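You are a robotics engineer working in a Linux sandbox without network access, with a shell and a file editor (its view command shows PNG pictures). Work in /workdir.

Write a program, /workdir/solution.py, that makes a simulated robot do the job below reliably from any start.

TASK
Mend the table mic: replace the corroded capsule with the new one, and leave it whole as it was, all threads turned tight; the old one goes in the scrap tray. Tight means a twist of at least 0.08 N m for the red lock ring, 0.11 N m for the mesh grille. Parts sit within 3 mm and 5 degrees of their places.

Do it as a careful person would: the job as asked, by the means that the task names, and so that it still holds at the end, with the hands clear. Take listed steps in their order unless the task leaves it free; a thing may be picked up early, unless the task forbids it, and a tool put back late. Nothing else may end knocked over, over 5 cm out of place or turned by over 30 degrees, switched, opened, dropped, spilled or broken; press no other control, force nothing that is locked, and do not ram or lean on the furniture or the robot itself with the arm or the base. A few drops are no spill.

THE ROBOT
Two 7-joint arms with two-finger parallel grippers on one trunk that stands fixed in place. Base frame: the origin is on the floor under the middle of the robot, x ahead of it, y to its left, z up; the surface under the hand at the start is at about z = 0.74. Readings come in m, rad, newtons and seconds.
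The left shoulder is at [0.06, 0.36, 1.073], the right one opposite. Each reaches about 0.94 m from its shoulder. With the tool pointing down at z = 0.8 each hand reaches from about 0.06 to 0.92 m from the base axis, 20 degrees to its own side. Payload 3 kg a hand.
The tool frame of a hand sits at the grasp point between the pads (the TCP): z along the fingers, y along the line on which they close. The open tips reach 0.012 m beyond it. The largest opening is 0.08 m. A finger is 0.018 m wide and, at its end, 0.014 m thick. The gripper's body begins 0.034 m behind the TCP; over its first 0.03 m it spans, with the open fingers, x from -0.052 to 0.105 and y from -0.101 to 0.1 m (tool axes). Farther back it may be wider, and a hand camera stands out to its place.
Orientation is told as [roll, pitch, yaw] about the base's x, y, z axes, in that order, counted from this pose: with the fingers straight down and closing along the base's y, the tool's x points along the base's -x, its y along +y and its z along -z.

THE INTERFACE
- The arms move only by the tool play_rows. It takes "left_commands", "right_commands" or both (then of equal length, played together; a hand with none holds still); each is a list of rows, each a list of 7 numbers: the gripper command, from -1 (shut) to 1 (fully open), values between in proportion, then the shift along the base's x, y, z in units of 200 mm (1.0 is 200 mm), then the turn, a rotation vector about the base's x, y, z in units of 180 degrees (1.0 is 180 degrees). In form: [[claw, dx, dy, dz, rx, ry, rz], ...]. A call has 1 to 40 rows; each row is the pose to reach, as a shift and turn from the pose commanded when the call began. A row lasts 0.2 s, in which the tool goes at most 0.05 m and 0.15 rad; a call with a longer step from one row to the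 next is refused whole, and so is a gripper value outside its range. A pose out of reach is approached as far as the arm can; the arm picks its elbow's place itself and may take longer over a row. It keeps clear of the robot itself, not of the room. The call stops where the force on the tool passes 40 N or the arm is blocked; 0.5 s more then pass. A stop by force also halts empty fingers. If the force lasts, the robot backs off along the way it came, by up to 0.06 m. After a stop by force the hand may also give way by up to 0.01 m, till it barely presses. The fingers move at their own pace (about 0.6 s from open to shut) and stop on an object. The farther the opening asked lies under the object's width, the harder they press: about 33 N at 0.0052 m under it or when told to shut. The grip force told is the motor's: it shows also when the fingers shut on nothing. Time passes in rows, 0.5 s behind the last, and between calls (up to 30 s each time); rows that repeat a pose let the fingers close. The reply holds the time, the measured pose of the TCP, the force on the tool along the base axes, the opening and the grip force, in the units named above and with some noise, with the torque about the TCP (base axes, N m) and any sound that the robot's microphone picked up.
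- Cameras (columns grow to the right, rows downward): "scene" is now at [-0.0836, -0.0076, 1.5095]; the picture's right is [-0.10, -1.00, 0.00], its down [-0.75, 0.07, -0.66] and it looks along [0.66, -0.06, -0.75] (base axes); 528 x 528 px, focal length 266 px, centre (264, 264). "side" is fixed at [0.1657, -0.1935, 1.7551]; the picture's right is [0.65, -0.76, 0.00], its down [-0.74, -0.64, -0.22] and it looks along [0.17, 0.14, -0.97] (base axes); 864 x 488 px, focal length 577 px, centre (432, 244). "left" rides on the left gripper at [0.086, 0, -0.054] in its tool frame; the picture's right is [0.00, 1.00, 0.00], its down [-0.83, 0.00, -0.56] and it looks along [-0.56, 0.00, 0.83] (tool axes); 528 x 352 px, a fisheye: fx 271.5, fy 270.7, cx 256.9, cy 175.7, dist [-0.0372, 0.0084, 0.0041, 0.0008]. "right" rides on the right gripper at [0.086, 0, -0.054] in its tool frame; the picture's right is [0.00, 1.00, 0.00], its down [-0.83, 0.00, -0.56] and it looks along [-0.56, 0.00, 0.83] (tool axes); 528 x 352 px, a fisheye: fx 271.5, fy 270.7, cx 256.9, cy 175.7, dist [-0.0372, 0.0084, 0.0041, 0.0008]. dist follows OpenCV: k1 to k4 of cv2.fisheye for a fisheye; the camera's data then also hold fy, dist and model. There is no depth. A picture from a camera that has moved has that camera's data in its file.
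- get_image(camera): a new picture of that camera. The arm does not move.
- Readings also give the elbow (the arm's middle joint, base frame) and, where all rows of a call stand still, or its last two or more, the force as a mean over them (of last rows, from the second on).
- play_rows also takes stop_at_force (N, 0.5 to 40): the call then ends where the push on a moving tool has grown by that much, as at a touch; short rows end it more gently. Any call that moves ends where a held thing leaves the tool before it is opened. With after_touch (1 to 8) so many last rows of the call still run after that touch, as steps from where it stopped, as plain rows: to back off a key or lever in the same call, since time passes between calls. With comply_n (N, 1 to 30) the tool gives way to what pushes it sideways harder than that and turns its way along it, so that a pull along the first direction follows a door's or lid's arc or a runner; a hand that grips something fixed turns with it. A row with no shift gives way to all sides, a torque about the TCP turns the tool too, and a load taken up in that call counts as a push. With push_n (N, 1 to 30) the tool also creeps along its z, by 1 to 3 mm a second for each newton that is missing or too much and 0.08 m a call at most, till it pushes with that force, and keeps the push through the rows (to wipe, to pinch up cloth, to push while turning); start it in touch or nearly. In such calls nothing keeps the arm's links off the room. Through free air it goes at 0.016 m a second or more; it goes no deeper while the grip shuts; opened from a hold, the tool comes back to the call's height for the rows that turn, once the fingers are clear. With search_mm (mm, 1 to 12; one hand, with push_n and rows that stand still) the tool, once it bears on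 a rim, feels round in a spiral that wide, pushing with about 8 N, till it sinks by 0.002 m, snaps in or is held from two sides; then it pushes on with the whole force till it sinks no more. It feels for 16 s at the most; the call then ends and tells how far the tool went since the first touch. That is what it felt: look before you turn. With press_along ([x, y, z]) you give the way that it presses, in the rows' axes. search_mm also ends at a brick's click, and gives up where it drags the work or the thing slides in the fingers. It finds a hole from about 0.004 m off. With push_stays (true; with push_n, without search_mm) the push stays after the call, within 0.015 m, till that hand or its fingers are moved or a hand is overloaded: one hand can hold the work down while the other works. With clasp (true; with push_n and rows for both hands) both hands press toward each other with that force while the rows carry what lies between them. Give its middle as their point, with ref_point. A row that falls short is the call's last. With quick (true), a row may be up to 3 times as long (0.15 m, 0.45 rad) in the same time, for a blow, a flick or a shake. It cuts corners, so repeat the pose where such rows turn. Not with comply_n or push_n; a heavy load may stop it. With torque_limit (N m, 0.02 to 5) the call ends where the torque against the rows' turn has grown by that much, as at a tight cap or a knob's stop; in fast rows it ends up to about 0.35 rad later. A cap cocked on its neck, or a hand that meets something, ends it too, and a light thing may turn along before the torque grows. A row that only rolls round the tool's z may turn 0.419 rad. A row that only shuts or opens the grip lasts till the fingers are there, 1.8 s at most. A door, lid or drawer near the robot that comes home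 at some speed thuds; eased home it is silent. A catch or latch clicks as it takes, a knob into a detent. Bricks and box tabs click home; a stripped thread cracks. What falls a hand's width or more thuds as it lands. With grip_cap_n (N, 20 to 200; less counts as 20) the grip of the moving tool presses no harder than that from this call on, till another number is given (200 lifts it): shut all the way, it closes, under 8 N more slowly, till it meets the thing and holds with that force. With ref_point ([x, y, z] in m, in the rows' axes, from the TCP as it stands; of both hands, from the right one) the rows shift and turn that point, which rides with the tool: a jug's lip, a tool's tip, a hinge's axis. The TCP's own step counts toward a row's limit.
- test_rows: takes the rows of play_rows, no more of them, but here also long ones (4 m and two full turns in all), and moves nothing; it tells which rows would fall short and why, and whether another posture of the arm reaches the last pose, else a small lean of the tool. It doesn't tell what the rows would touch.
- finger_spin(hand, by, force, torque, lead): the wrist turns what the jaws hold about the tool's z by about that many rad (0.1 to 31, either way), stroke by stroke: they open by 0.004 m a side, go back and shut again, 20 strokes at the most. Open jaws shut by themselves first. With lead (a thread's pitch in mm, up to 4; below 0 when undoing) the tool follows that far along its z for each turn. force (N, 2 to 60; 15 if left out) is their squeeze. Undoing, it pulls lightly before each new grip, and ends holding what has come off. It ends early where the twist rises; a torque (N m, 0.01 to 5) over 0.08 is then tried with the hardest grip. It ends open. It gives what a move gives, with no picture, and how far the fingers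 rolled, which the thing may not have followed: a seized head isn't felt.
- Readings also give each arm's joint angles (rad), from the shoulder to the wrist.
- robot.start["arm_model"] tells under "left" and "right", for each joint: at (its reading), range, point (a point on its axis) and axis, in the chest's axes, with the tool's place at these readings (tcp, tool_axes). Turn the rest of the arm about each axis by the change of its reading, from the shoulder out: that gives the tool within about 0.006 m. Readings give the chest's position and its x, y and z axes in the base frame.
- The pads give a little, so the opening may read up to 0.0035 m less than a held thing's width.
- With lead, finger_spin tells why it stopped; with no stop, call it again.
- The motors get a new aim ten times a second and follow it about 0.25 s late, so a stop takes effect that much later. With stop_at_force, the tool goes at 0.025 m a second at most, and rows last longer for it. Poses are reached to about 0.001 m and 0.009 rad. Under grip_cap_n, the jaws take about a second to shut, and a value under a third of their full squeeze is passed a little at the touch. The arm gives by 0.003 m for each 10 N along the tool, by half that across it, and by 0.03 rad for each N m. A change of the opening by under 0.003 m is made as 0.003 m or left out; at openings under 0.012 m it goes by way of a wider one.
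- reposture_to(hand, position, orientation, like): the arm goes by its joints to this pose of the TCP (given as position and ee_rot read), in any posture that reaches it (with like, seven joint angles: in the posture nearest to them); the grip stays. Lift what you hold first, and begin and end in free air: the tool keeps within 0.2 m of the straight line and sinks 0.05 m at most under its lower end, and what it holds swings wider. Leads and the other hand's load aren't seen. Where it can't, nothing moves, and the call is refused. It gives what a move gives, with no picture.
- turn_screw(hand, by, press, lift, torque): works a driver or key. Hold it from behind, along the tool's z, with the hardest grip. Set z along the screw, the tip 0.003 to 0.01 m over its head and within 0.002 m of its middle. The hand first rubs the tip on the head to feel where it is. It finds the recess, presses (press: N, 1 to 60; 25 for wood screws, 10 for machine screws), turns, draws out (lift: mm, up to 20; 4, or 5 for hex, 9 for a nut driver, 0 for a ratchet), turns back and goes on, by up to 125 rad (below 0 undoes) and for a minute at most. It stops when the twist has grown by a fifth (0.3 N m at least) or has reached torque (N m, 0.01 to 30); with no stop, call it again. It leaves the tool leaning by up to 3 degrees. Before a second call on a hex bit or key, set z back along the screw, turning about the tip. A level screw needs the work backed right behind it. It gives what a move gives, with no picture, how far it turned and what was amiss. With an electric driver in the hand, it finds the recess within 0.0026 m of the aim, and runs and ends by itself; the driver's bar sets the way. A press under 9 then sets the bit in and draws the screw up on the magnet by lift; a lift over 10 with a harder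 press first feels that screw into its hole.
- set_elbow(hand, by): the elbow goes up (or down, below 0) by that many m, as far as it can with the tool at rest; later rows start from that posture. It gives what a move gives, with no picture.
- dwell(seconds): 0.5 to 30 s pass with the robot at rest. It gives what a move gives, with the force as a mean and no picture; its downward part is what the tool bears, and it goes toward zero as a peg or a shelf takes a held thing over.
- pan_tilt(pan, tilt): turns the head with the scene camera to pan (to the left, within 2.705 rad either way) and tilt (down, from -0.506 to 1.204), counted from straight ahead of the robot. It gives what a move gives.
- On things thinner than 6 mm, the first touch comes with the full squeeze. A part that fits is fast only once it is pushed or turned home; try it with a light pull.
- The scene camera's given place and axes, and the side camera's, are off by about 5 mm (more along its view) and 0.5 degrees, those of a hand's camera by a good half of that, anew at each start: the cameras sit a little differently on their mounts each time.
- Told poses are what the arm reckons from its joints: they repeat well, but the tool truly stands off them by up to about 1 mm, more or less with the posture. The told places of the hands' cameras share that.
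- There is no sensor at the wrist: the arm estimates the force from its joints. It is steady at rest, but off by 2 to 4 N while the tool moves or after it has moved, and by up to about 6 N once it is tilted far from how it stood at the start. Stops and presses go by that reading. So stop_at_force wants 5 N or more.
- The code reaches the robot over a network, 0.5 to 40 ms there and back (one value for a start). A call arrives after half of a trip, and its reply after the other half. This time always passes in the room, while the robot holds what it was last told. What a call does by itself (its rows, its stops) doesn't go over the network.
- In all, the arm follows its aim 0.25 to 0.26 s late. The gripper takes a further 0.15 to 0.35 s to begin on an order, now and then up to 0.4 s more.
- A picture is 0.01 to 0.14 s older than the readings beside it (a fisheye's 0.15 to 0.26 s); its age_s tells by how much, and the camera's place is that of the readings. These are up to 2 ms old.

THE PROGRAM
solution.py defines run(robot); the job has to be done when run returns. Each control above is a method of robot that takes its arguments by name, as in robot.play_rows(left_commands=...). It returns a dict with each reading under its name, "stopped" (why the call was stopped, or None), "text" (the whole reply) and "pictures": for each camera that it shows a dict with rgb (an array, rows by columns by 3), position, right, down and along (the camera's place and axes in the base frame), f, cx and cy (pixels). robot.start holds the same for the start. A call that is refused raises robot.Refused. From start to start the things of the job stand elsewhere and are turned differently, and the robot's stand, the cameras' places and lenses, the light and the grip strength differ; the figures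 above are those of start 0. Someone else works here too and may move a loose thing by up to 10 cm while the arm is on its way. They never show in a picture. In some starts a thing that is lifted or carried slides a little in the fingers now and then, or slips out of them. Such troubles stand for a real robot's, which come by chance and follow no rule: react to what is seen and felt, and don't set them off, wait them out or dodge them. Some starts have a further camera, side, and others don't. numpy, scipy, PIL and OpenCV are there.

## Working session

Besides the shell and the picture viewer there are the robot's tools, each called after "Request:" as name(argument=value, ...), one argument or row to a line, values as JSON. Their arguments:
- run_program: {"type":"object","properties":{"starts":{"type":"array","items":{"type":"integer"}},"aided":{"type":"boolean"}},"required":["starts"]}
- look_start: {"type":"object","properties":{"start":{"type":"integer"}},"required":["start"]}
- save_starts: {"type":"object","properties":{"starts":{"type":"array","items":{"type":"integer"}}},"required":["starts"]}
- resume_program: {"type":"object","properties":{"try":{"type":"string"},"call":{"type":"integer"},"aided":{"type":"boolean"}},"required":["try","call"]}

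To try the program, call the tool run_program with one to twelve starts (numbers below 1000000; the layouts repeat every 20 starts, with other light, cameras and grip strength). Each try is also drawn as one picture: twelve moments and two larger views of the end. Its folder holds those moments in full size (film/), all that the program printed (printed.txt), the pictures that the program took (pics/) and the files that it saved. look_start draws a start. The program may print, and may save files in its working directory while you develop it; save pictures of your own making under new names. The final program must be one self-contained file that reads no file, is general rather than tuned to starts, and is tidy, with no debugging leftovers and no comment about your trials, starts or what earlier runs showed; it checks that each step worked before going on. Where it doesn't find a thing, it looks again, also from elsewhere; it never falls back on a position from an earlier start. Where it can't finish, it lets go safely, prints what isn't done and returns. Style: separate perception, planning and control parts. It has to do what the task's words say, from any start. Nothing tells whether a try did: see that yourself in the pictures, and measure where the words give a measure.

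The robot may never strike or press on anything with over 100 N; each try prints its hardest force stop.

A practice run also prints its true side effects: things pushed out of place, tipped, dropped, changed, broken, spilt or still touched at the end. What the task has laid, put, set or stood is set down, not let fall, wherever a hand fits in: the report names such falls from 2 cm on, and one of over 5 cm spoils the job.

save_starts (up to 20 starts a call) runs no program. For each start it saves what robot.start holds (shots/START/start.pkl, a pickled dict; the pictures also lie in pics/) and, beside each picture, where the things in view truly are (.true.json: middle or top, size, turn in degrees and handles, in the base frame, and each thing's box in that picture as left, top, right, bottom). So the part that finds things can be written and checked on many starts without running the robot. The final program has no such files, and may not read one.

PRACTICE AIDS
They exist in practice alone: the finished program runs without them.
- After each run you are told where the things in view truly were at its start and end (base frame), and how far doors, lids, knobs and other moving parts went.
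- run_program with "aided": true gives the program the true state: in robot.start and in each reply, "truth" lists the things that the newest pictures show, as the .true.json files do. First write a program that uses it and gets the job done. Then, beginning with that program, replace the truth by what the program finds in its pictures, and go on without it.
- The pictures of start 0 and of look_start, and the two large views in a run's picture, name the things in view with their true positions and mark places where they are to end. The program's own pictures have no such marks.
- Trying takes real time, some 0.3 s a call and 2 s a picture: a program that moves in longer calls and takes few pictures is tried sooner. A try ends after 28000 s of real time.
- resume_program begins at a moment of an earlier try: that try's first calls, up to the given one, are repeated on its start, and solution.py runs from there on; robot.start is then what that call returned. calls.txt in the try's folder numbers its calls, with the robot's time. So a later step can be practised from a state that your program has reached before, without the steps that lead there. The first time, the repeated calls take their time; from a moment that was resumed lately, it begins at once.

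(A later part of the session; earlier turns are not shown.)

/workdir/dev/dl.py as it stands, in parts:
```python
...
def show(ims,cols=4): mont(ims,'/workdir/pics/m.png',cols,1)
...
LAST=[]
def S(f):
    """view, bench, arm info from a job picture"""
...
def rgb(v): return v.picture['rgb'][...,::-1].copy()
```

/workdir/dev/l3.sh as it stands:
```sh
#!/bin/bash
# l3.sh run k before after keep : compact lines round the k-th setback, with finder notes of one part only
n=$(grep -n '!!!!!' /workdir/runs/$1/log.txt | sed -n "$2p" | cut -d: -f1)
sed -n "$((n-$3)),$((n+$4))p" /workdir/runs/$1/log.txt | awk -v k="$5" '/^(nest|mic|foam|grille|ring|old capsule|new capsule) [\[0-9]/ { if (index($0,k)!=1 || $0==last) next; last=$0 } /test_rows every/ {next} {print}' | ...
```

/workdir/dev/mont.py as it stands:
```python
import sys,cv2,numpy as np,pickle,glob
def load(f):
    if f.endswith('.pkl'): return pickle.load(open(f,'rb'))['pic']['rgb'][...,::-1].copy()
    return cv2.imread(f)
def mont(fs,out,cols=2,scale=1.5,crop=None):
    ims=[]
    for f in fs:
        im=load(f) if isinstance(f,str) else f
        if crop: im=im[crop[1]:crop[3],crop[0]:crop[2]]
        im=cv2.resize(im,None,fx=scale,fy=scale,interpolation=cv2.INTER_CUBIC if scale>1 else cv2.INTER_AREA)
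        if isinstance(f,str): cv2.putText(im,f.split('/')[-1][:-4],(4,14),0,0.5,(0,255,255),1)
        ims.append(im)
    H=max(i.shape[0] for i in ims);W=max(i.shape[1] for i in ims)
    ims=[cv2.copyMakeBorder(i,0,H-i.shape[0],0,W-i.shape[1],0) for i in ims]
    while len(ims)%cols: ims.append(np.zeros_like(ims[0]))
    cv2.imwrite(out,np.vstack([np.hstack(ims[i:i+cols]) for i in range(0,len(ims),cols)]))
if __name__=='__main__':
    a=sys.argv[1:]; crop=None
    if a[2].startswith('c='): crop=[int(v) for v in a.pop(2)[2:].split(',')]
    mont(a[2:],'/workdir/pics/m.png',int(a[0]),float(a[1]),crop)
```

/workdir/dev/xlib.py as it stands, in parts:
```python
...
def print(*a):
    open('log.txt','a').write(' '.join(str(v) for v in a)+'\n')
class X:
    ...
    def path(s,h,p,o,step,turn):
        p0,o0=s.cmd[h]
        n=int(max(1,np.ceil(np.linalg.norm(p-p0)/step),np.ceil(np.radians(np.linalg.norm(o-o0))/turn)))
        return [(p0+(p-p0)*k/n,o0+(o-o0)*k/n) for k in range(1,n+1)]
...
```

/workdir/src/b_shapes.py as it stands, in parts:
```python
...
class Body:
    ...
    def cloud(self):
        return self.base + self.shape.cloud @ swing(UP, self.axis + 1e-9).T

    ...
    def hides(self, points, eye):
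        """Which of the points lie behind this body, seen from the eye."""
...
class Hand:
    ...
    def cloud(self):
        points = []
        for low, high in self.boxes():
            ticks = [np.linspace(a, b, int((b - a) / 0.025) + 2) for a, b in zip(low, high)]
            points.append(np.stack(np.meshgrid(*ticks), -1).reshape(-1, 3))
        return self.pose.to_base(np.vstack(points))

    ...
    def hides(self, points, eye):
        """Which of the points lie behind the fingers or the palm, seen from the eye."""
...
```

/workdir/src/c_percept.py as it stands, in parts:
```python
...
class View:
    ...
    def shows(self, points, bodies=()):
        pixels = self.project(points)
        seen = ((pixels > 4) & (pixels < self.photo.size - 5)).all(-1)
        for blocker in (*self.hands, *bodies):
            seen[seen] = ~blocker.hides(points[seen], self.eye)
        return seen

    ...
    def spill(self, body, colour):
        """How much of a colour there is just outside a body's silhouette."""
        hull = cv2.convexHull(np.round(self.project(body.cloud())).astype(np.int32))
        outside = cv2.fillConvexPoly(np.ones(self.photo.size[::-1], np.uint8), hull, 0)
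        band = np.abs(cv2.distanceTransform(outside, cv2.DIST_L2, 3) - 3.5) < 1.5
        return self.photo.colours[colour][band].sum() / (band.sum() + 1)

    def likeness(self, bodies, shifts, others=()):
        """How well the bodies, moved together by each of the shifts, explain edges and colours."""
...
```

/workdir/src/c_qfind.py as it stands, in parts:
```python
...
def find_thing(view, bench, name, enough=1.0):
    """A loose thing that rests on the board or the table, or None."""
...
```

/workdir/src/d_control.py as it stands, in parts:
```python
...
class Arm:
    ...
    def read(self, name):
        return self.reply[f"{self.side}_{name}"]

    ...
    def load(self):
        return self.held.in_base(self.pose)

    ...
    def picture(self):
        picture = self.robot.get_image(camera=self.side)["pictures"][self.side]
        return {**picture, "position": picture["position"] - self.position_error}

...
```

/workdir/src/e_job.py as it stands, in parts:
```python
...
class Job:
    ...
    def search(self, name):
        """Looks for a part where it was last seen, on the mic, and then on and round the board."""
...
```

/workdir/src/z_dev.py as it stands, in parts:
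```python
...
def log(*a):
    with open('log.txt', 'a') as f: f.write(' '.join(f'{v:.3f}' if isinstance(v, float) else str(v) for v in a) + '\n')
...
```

```bash
cd /workdir && dev/l3.sh 026_start170 2 30 3 "grille" 150; dev/l3.sh 026_start170 7 22 3 "old capsule" 170
```

```text
#77 133.1 l 15 [0.4202, 0.5074, 1.0932] [0, 0.2, -0.1]  w 0.0151 g 0.1   
#78 134.4 l 1 [0.4202, 0.5074, 1.0933] [0, 0.2, -0.1]  w 0.0798 g 0.0   
===== search ['grille']
#80 138.5 l 18 [0.3311, 0.0045, 0.9444] [0, -20, 0.1]  w 0.0798 g 0.0   
#81 pic x017 left 
      T mesh grille [0.506, 0.128, 0.783] yaw -38.0 tilt 0
fallen on mic grille 1.910 [ 0.437  2.671 51.657] 61.913
#83 146.6 l 20 [0.3917, 0.0347, 0.9445] [-126.1, -20.3, 0.1]  w 0.0798 g 0.1   
#84 pic x018 left 
fallen on mic grille 1.300 [-4.854  3.374 57.614] 52.102
#86 153.1 l 12 [0.3516, 0.037, 0.9446] [-63.3, -19.9, -0.1]  w 0.0798 g 0.1   
#87 pic x019 left 
fallen on mic grille 1.326 [-2.56  -1.722 51.522] 61.956
#89 162.2 l 12 [0.316, 0.0358, 0.9639] [-32, -53.8, 0.1]  w 0.0798 g 0.1   
#90 163.3 l 1 [0.316, 0.0358, 0.9639] [-32, -53.8, 0.1]  w 0.0669 g 0.0   
#91 166.0 l 11 [0.3539, 0.0127, 0.9322] [-32.1, -53.8, 0.2]  w 0.0669 g 0.1 SF  
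#92 167.5 l 1 [0.3539, 0.0125, 0.9314] [-32, -53.8, 0.1]  w 0.0 g 18.3   
#93 168.8 l 1 [0.3539, 0.0125, 0.9315] [-32.1, -53.8, 0.1]  w 0.0672 g 0.0   
!!!!! the fingers did not close on the grille
#94 170.0 l 1 [0.3539, 0.0125, 0.9314] [-32.1, -53.8, 0.1]  w 0.0801 g 0.1   
#96 171.3 l 4 [0.3159, 0.036, 0.9637] [-32.1, -53.8, 0.1]  w 0.0801 g 0.0   
#97 test_rows left hand would fall short: row 3, 4 (row 3: joint 5, 6 at its end (1 is at the shoulder); short by 0.237 m and 0.524 rad; another postu
old capsule [(1.2, [0.3, -0.9, -0.1]), (0.7, [-1, 0.2, -0.1]), (0.8, [-0.9, 0.4, -0.1])]
#266 489.2 l 11 [0.4122, 0.1334, 0.8892] [0.1, 19.9, 0]  w 0.0801 g 0.1   
#267 pic x050 left 
old capsule [(1.8, [0.4, -0.9, -0.1]), (1.8, [0.3, -0.9, -0.1])]
old capsule [(1.8, [0.3, -0.9, -0.1])]
===== scrap []
#269 495.4 l 15 [0.4203, 0.508, 1.0927] [-0.2, 0.2, 0.1]  w 0.0801 g 0.0   
#271 500.6 r 23 [0.3884, 0.1609, 0.8114] [110.8, 33.8, 0.3]  w 0.0801 g 0.1   
#272 501.9 r 1 [0.3885, 0.1608, 0.8114] [110.8, 33.8, 0.3]  w 0.0319 g 0.1   
#273 pic x051 right 
old capsule [(0.1, [0, 0, 1])]
!!!!! the old capsule is no longer as it was
#274 505.4 r 1 [0.3884, 0.1608, 0.8114] [110.8, 33.8, 0.3]  w 0.0468 g 0.0   
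#276 506.7 r 4 [0.3782, 0.1891, 0.8572] [110.7, 33.7, 0.3]  w 0.0468 g 0.0   
#278 512.2 r 25 [0.42, -0.5099, 1.093] [0, 0, -0.1]  w 0.0468 g 0.1   
```

```bash
cd /workdir && grep -n '!!!!!\|INJECT\|=====\|T red' runs/026_start168/log.txt | cut -c1-120 | head -50
```

```text
1:===== find_bench []
2:===== calibrate ['right']
29:===== calibrate ['left']
51:===== search ['new capsule']
58:===== take_off ['grille']
85:INJECT grille [ 0.343 -0.062  0.957]
88:!!!!! the grille slipped out of the fingers
93:===== search ['grille']
97:      T red lock ring [0.32, -0.094, 0.852] yaw -88.0 tilt 0
117:!!!!! no pose for the next step is within reach
121:===== search ['grille']
142:!!!!! no pose for the next step is within reach
146:===== search ['grille']
178:===== take_off ['foam']
199:INJECT foam [ 0.321 -0.093  0.895]
206:!!!!! the foam slipped out of the fingers
211:===== search ['foam']
226:===== take_off ['foam']
262:===== take_off ['ring']
288:      T red lock ring [0.321, -0.093, 0.866] yaw -23.0 tilt 0
290:INJECT ring [ 0.322 -0.093  0.88 ]
293:!!!!! the ring slipped out of the fingers
298:===== search ['ring']
301:      T red lock ring [0.321, -0.094, 0.855] yaw -23.0 tilt 0
315:===== take_off ['ring']
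331:      T red lock ring [0.319, -0.093, 0.867] yaw 32.0 tilt 0
335:INJECT ring [ 0.332 -0.076  0.912]
338:!!!!! the ring slipped out of the fingers
343:===== search ['ring']
477:!!!!! the ring is not to be found
480:===== search ['ring']
614:!!!!! the ring is not to be found
617:===== search ['ring']
734:!!!!! the ring is not to be found
737:===== search ['ring']
856:!!!!! the ring is not to be found
859:===== search ['ring']
978:!!!!! the ring is not to be found
981:===== search ['grille']
990:===== search ['ring']
1108:!!!!! the ring is not to be found
1111:===== search ['grille']
1119:===== search ['ring']
1238:!!!!! the ring is not to be found
```

```bash
cd /workdir && cat > /tmp/v.py <<'E'
import sys; sys.path.insert(0,'/workdir/dev')
from dl import *
ims=[rgb(S(f)[0]) for f in ['026_start170/x017','026_start170/x018','026_start170/x050','026_start170/x051']]
ims+=[cv2.resize(cv2.imread(f),(528,352)) for f in sorted(glob.glob('/workdir/runs/026_start168/film/*'))[-1:]]
import re
L=open('/workdir/runs/026_start168/log.txt').read().split('\n')[343:380]
xs=[re.search(r'x\d\d\d',l)[0] for l in L if ' pic ' in l]
ims+=[rgb(S('026_start168/'+x)[0]) for x in xs[:1]]
show(ims,3)
E
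python3 /tmp/v.py; sed -n '85,121p' runs/026_start168/log.txt | grep -v "^nest\|^new\|^ring\|^old\|^mic" | cut -c1-150; ls runs/026_start168/film | tail -3
```

```text
INJECT grille [ 0.343 -0.062  0.957]
#67 124.0 l 5 [0.3419, -0.0626, 0.9584] [31.4, 0.4, -0.1] F [-0.61, 0.6, -0.08] Tz 0.02 w 0.0504 g 0.0  ['heard: thud'] 
#68 125.7 l 4 [0.3418, -0.0626, 0.9584] [31.4, 0.4, -0.1] F [-0.64, 0.58, -0.29] Tz 0.03 w 0.0 g 30.8   
!!!!! the grille slipped out of the fingers
#69 126.6 l 1 [0.3419, -0.0626, 0.9584] [31.4, 0.4, -0.1] F [-0.64, 0.59, -0.29] Tz 0.03 w 0.015 g 0.1   
#71 127.9 l 4 [0.3418, -0.0626, 1.0136] [31.3, 0.1, 0.2] F [-0.2, 1.7, 0.3] Tz -0.32 w 0.015 g 0.0   
#73 132.2 l 19 [0.4186, 0.5093, 1.0954] [-0.1, 0.1, 0.0] F [-0.13, 0.79, -0.46] Tz -0.18 w 0.015 g 0.0   
#74 133.8 l 1 [0.4186, 0.5093, 1.0953] [-0.1, 0.1, 0.0] F [-0.19, 0.36, -0.68] Tz -0.18 w 0.0798 g 0.1   
===== search ['grille']
#76 138.3 l 20 [0.2813, -0.0944, 0.9438] [0.1, -20.1, -0.3] F [-1.86, 0.88, 0.44] Tz -0.04 w 0.0798 g 0.0   
#77 pic x016 left 
      T yellow foam liner [0.319, -0.094, 0.874] yaw -89.0 tilt 0
      T red lock ring [0.32, -0.094, 0.852] yaw -88.0 tilt 0
      T mesh grille [0.389, 0.002, 0.771] yaw -36.0 tilt 90
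fallen on mic grille 1.338 [ 0.162 -1.821 51.713] 62.466
#78 test_rows every row is in reach cpu 3.4
#79 146.3 l 20 [0.343, -0.0625, 0.9444] [-126.2, -20.0, 0.2] F [-1.37, 0.56, 0.58] Tz -0.02 w 0.0798 g 0.0   
#80 pic x017 left 
fallen on mic grille 1.446 [-4.928  4.294 52.624] 61.577
#81 test_rows every row is in reach cpu 3.7
#82 152.9 l 12 [0.3016, -0.0593, 0.9439] [-63.1, -20.1, 0.0] F [-0.41, 0.85, 1.63] Tz -0.02 w 0.0798 g 0.1   
#83 pic x018 left 
fallen on mic grille 1.130 [-6.111 -3.186 51.621] 61.587
!!!!! no pose for the next step is within reach
#84 test_rows every row is in reach cpu 4.0
#85 158.2 l 4 [0.2934, -0.0426, 0.9955] [-63.0, -20.1, -0.1] F [0.1, 1.9, -0.1] Tz -0.01 w 0.0798 g 0.1   
#87 162.6 l 19 [0.4182, 0.5092, 1.0959] [-0.1, 0.2, 0.0] F [-1.2, 0.68, 0.86] Tz -0.09 w 0.0798 g 0.0   
===== search ['grille']
09_966s.png
10_1197s.png
11_1358s.png
```

View /workdir/pics/m.png

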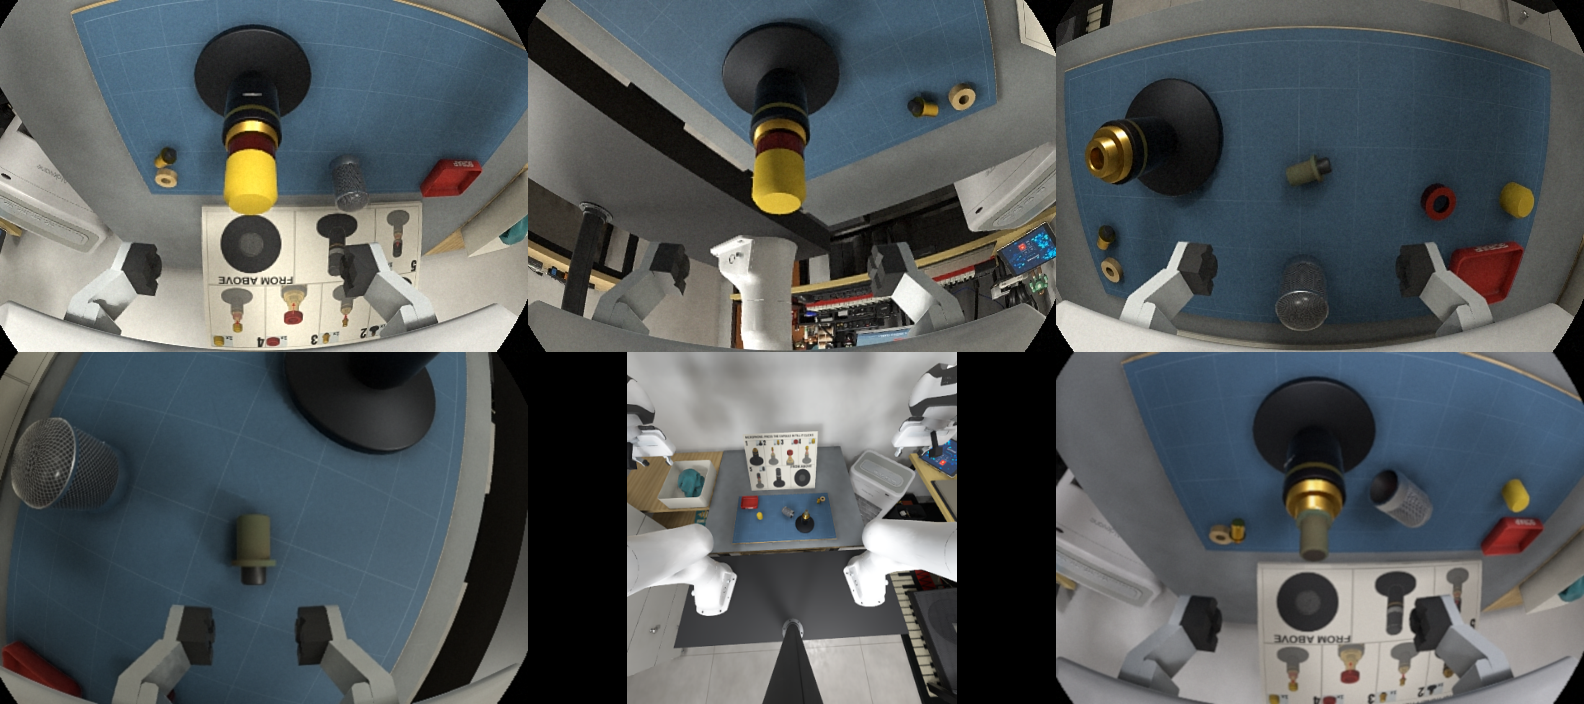

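```bash
cd /workdir && cat > /tmp/v.py <<'E'
import sys; sys.path.insert(0,'/workdir/dev')
from dl import *
v,B=S('026_start170/x051')
print({k:(b.middle,b.axis) for k,b in B.loose.items()})
b=find_thing(v,B,'old capsule')
fitted,colour,others=LAST[-1]
for b,m in fitted: print(b.middle,b.axis,m,v.spill(b,'olive'),v.shows(b.cloud(),others).mean(), v.likeness([b],np.zeros((1,3)),others))
k=B.loose['old capsule']
print(v.shows(k.cloud()).mean(), [ (o.name,o.hides(k.cloud(),v.eye).mean()) for o in others],[h.hides(k.cloud(),v.eye).mean() for h in v.hands])
show([rgb(v),cv2.cvtColor((v.photo.colours['olive']*255).astype(np.uint8),cv2.COLOR_GRAY2BGR),v.photo.image[...,::-1].clip(0,255).astype(np.uint8)],3)
print(v.picture['rgb'][190:200,245:260].mean((0,1)), v.photo.image[190:200,245:260].mean((0,1)), np.median(v.picture['rgb'][-14:,132:-132],axis=(0,1)))
E
python3 /tmp/v.py
```

```text
{'nest': (array([ 0.53, -0.12,  0.75]), array([0., 0., 1.])), 'new capsule': (array([ 0.48, -0.1 ,  0.76]), array([ 0.65, -0.75, -0.13])), 'grille': (array([0.5 , 0.13, 0.78]), array([0., 0., 1.])), 'foam': (array([0.43, 0.36, 0.76]), array([0., 0., 1.])), 'ring': (array([0.43, 0.26, 0.76]), array([0., 0., 1.])), 'old capsule': (array([0.4 , 0.14, 0.76]), array([ 0.35, -0.93, -0.13]))}
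[0.4  0.13 0.77] [ 0.  0. -1.] 0.06738888692242945 0.28702425030355316 1.0 [0.12]
[0.59 0.12 0.75] [ 0.78  0.62 -0.13] -0.0 0.9973262032085561 0.22093023255813954 [0.52]
[0.59 0.12 0.75] [ 0.91  0.4  -0.13] -0.0 0.9971428571428571 0.20930232558139536 [0.51]
[0.6  0.12 0.75] [ 0.64 -0.76 -0.13] -0.0 0.9974358974358974 0.313953488372093 [0.45]
[0.59 0.13 0.76] [0. 0. 1.] -0.0 0.9966546273829213 0.23255813953488372 [0.22]
[0.4  0.13 0.77] [0. 0. 1.] 0.13593586684355755 0.25511988571711947 1.0 [0.19]
1.0 [('mic', np.float64(0.0)), ('nest', np.float64(0.0)), ('new capsule', np.float64(0.0)), ('grille', np.float64(0.0)), ('foam', np.float64(0.0)), ('ring', np.float64(0.0))] [np.float64(0.0), np.float64(0.0)]
[67.32 66.12 47.17] [101.42  80.63  51.41] [60. 76. 86.]
```

View /workdir/pics/m.png

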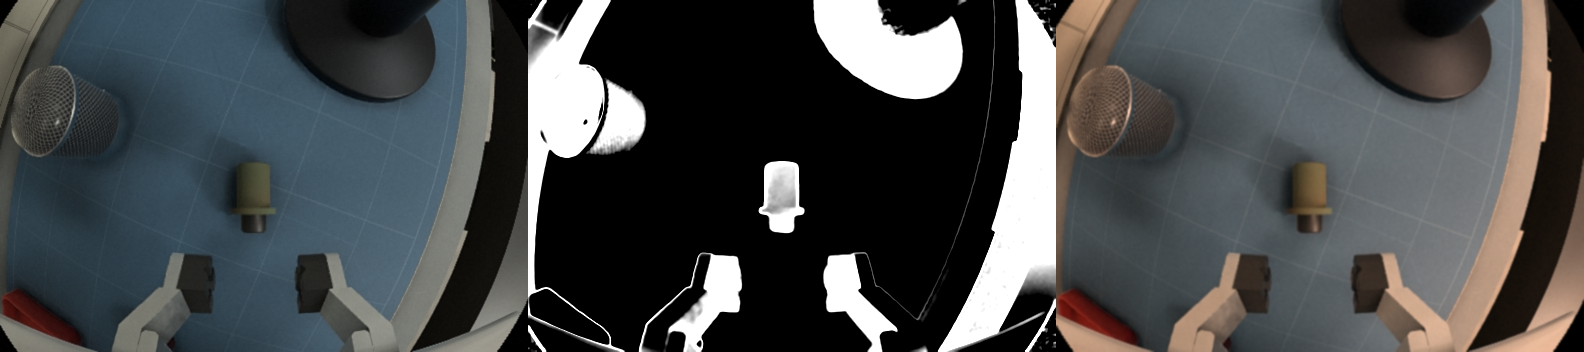

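```bash
cd /workdir && cat > /tmp/wb.py <<'E'
import sys; sys.path.insert(0,'/workdir/dev')
from dl import *
def white(rgb):
    rgb=rgb.astype(np.float32); h,w=rgb.shape[:2]
    k=90/max(np.median(rgb[h//8:-h//3,w//5:-w//5]),10)
    c=np.median(rgb[-h//25:,w//4:-w//4],axis=(0,1))*k+10
    return np.log(c[0]/c[2]),np.log(c[1]/c[2])
def board(rgb):
    r,g,b=np.moveaxis(rgb.astype(np.float32),2,0); m=((b-r)/(b+r+12)>0.12)&(b>50)
    c=np.median(rgb[m],axis=0) if m.sum()>5000 else np.ones(3)*np.nan
    return np.log(c[0]/c[2]),np.log(c[1]/c[2])
for run in sorted(glob.glob('/workdir/runs/026_*')+glob.glob('/workdir/runs/021_*')):
  for side in ('left','right'):
    fs=sorted(glob.glob(run+f'/x*_{side}.pkl'))
    if not fs: continue
    ims=[pickle.load(open(f,'rb'))['pic']['rgb'] for f in fs[:60]]
    W=np.array([white(i) for i in ims]); Bd=np.array([board(i) for i in ims])
    print(run[-12:],side[0],len(fs),'white first',W[0].round(2),'pct',np.percentile(W[:,0],[0,10,50,90,100]).round(2),'| board',np.nanpercentile(Bd[:,0],[0,10,50,90,100]).round(2), 'g',np.nanmedian(Bd[:,1]).round(2))
E
python3 /tmp/wb.py; ls runs/026_start170/pics | head -5
```

```text
021_start142 l 43 white first [0.02 0.03] pct [-0.12 -0.08 -0.01  0.03  0.1 ] | board [-0.66 -0.65 -0.64 -0.6  -0.56] g -0.26
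021_start142 r 22 white first [0.05 0.05] pct [-0.34 -0.03 -0.    0.12  0.19] | board [-0.6  -0.58 -0.56 -0.55 -0.54] g -0.24
021_start144 l 40 white first [0.02 0.03] pct [-0.09 -0.07  0.    0.03  0.07] | board [-0.64 -0.63 -0.61 -0.58 -0.56] g -0.25
021_start144 r 34 white first [0.05 0.04] pct [-0.38 -0.06 -0.01  0.04  0.08] | board [-0.6  -0.59 -0.58 -0.56 -0.53] g -0.25
021_start145 l 44 white first [-0.03  0.01] pct [-0.13 -0.1  -0.05  0.    0.04] | board [-0.68 -0.67 -0.65 -0.61 -0.55] g -0.27
021_start145 r 21 white first [0.04 0.04] pct [-0.27 -0.04 -0.    0.06  0.14] | board [-0.59 -0.58 -0.57 -0.56 -0.54] g -0.23
021_start147 l 82 white first [0.11 0.08] pct [-0.39  0.    0.08  0.11  0.68] | board [-0.55 -0.53 -0.52 -0.49 -0.46] g -0.2
021_start147 r 46 white first [0.09 0.07] pct [-0.33 -0.23  0.    0.09  0.2 ] | board [-0.57 -0.55 -0.52 -0.49 -0.48] g -0.21
021_start148 l 41 white first [0.19 0.1 ] pct [0.07 0.1  0.17 0.23 0.36] | board [-0.45 -0.44 -0.42 -0.41 -0.39] g -0.18
021_start148 r 20 white first [0.12 0.08] pct [-0.32  0.02  0.07  0.12  0.15] | board [-0.52 -0.51 -0.47 -0.45 -0.43] g -0.2
021_start150 l 31 white first [0.18 0.11] pct [0.06 0.07 0.14 0.2  0.28] | board [-0.48 -0.48 -0.45 -0.42 -0.4 ] g -0.18
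021_start150 r 15 white first [0.04 0.05] pct [-0.4  -0.31 -0.01  0.04  0.05] | board [-0.62 -0.61 -0.59 -0.56 -0.51] g -0.24
021_start151 l 26 white first [0.07 0.06] pct [-0.51 -0.05  0.03  0.08  0.12] | board [-0.6  -0.59 -0.57 -0.55 -0.49] g -0.23
021_start151 r 6 white first [0.05 0.06] pct [-0.09 -0.07  0.02  0.04  0.05] | board [-0.61 -0.6  -0.58 -0.55 -0.53] g -0.22
021_start152 l 43 white first [0.   0.03] pct [-0.12 -0.09 -0.02  0.03  0.03] | board [-0.68 -0.67 -0.65 -0.61 -0.56] g -0.26
021_start152 r 20 white first [0.03 0.04] pct [-0.37 -0.07 -0.01  0.02  0.03] | board [-0.63 -0.63 -0.6  -0.47 -0.45] g -0.24
021_start153 l 45 white first [-0.01  0.02] pct [-0.13 -0.12 -0.04  0.02  0.11] | board [-0.69 -0.68 -0.66 -0.63 -0.6 ] g -0.28
021_start153 r 19 white first [0.02 0.04] pct [-0.46 -0.09 -0.03  0.01  0.03] | board [-0.62 -0.61 -0.58 -0.56 -0.54] g -0.24
021_start154 l 41 white first [0.08 0.07] pct [-0.44 -0.02  0.06  0.15  0.21] | board [-0.56 -0.54 -0.53 -0.5  -0.34] g -0.21
021_start154 r 23 white first [0.11 0.1 ] pct [-0.1   0.04  0.09  0.19  0.21] | board [-0.53 -0.52 -0.48 -0.47 -0.45] g -0.18
021_start156 l 43 white first [0.06 0.05] pct [-0.06  0.03  0.06  0.08  0.13] | board [-0.61 -0.6  -0.59 -0.57 -0.55] g -0.24
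021_start156 r 6 white first [0.12 0.09] pct [-0.11 -0.01  0.11  0.14  0.14] | board [-0.51 -0.5  -0.49 -0.45 -0.42] g -0.2
021_start157 l 61 white first [0.12 0.11] pct [-0.44 -0.35  0.05  0.12  0.25] | board [-0.54 -0.53 -0.51 -0.48 -0.44] g -0.18
021_start157 r 29 white first [0.08 0.08] pct [-0.42 -0.    0.04  0.1   0.23] | board [-0.56 -0.54 -0.51 -0.5  -0.47] g -0.19
026_start162 l 56 white first [0.07 0.04] pct [-0.08 -0.02  0.03  0.1   0.35] | board [-0.6  -0.58 -0.57 -0.54 -0.51] g -0.26
026_start162 r 41 white first [0.08 0.06] pct [-0.5  -0.47 -0.34  0.06  0.18] | board [-0.56 -0.54 -0.52 -0.49 -0.47] g -0.22
026_start166 l 52 white first [0.02 0.02] pct [-0.09 -0.07 -0.01  0.03  0.07] | board [-0.64 -0.63 -0.61 -0.59 -0.56] g -0.27
026_start166 r 17 white first [0.   0.03] pct [-0.11 -0.09 -0.04  0.    0.04] | board [-0.64 -0.63 -0.61 -0.48 -0.35] g -0.25
026_start168 l 169 white first [0.08 0.04] pct [-0.51 -0.19  0.03  0.08  0.17] | board [-0.6  -0.57 -0.55 -0.52 -0.45] g -0.24
026_start168 r 27 white first [0.05 0.05] pct [-0.37 -0.37 -0.06  0.04  0.06] | board [-0.6  -0.59 -0.52 -0.5  -0.49] g -0.22
026_start170 l 58 white first [0.13 0.1 ] pct [-0.39  0.02  0.08  0.14  0.25] | board [-0.52 -0.5  -0.48 -0.45 -0.41] g -0.17
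026_start170 r 13 white first [0.16 0.13] pct [-0.32 -0.32 -0.29  0.16  0.16] | board [-0.48 -0.48 -0.46 -0.44 -0.41] g -0.16
026_start171 l 55 white first [0.09 0.07] pct [-0.32 -0.02  0.04  0.09  0.11] | board [-0.57 -0.56 -0.53 -0.5  -0.47] g -0.21
026_start171 r 26 white first [0.07 0.06] pct [-0.43 -0.07 -0.02  0.05  0.09] | board [-0.58 -0.57 -0.55 -0.41 -0.36] g -0.23
026_start173 l 68 white first [-0.09 -0.07] pct [-0.36 -0.13 -0.1  -0.06 -0.03] | board [-0.68 -0.67 -0.65 -0.61 -0.47] g -0.3
026_start173 r 21 white first [0.08 0.04] pct [-0.38 -0.03  0.03  0.08  0.1 ] | board [-0.56 -0.55 -0.53 -0.5  -0.5 ] g -0.25
026_start177 l 52 white first [0.13 0.08] pct [0.02 0.04 0.1  0.14 0.3 ] | board [-0.51 -0.5  -0.49 -0.47 -0.43] g -0.21
026_start177 r 17 white first [0.07 0.06] pct [-0.54 -0.53 -0.35  0.07  0.1 ] | board [-0.57 -0.57 -0.55 -0.42 -0.32] g -0.22
026_start178 l 80 white first [0.21 0.14] pct [-0.07  0.1   0.15  0.21  0.29] | board [-0.44 -0.43 -0.42 -0.38 -0.37] g -0.14
026_start178 r 20 white first [0.21 0.14] pct [-0.32  0.03  0.16  0.2   0.21] | board [-0.44 -0.43 -0.41 -0.39 -0.35] g -0.14
000_left.json
000_left.png
000_right.json
000_right.png
000_scene.json
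```

```bash
cd /workdir && cat > /tmp/wb.py <<'E'
import sys; sys.path.insert(0,'/workdir/dev')
from dl import *
def white(rgb):
    rgb=rgb.astype(np.float32); h,w=rgb.shape[:2]
    c=np.median(rgb[-h//25:,w//4:-w//4],axis=(0,1))
    return np.log(c[0]/c[2]),np.log(c[1]/c[2]),c[1]
def board(rgb):
    r,g,b=np.moveaxis(rgb.astype(np.float32),2,0); m=((b-r)/(b+r+12)>0.12)&(b>50)
    c=np.median(rgb[m],axis=0) if m.sum()>5000 else np.ones(3)*np.nan
    return np.log(c[0]/c[2]),np.log(c[1]/c[2]),m.sum()
R=[]
for run in sorted(glob.glob('/workdir/runs/02[1-6]_*')):
  for side in ('left','right'):
    fs=sorted(glob.glob(run+f'/x*_{side}.pkl'))
    if len(fs)<6 or not os.path.exists(run+f'/pics/000_{side}.png') or not open(run+'/log.txt').readline().startswith('===== find_bench'): continue
    ims=[pickle.load(open(f,'rb'))['pic']['rgb'] for f in fs[:6]]
    Bd=np.nanmedian([board(i) for i in ims],axis=0); s=cv2.imread(run+f'/pics/000_{side}.png')[...,::-1]
    R.append([*(np.array(white(s))-[*Bd[:2],0]),*(np.array(white(ims[0]))-[*Bd[:2],0]),*(np.array(board(s))-[*Bd[:2],0]),*(np.array(board(ims[0]))-[*Bd[:2],0])])
R=np.array(R); print(len(R)); print(np.nanpercentile(R,[0,5,50,95,100],axis=0).round(2))
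E
python3 /tmp/wb.py
```

```text
71
[[    0.55     0.23   115.       0.55     0.22    73.      -0.03    -0.02  8556.      -0.03    -0.02 46782.  ]
 [    0.55     0.23   122.5      0.59     0.25    89.      -0.02    -0.    9388.      -0.02    -0.01 47875.5 ]
 [    0.58     0.24   160.       0.63     0.29   123.       0.01     0.   27665.      -0.01    -0.   52135.  ]
 [    0.62     0.28   188.       0.66     0.3    176.       0.05     0.03 50818.       0.01     0.01 54077.5 ]
 [    0.64     0.28   205.       0.66     0.31   190.       0.06     0.09 59031.       0.01     0.01 54448.  ]]
```

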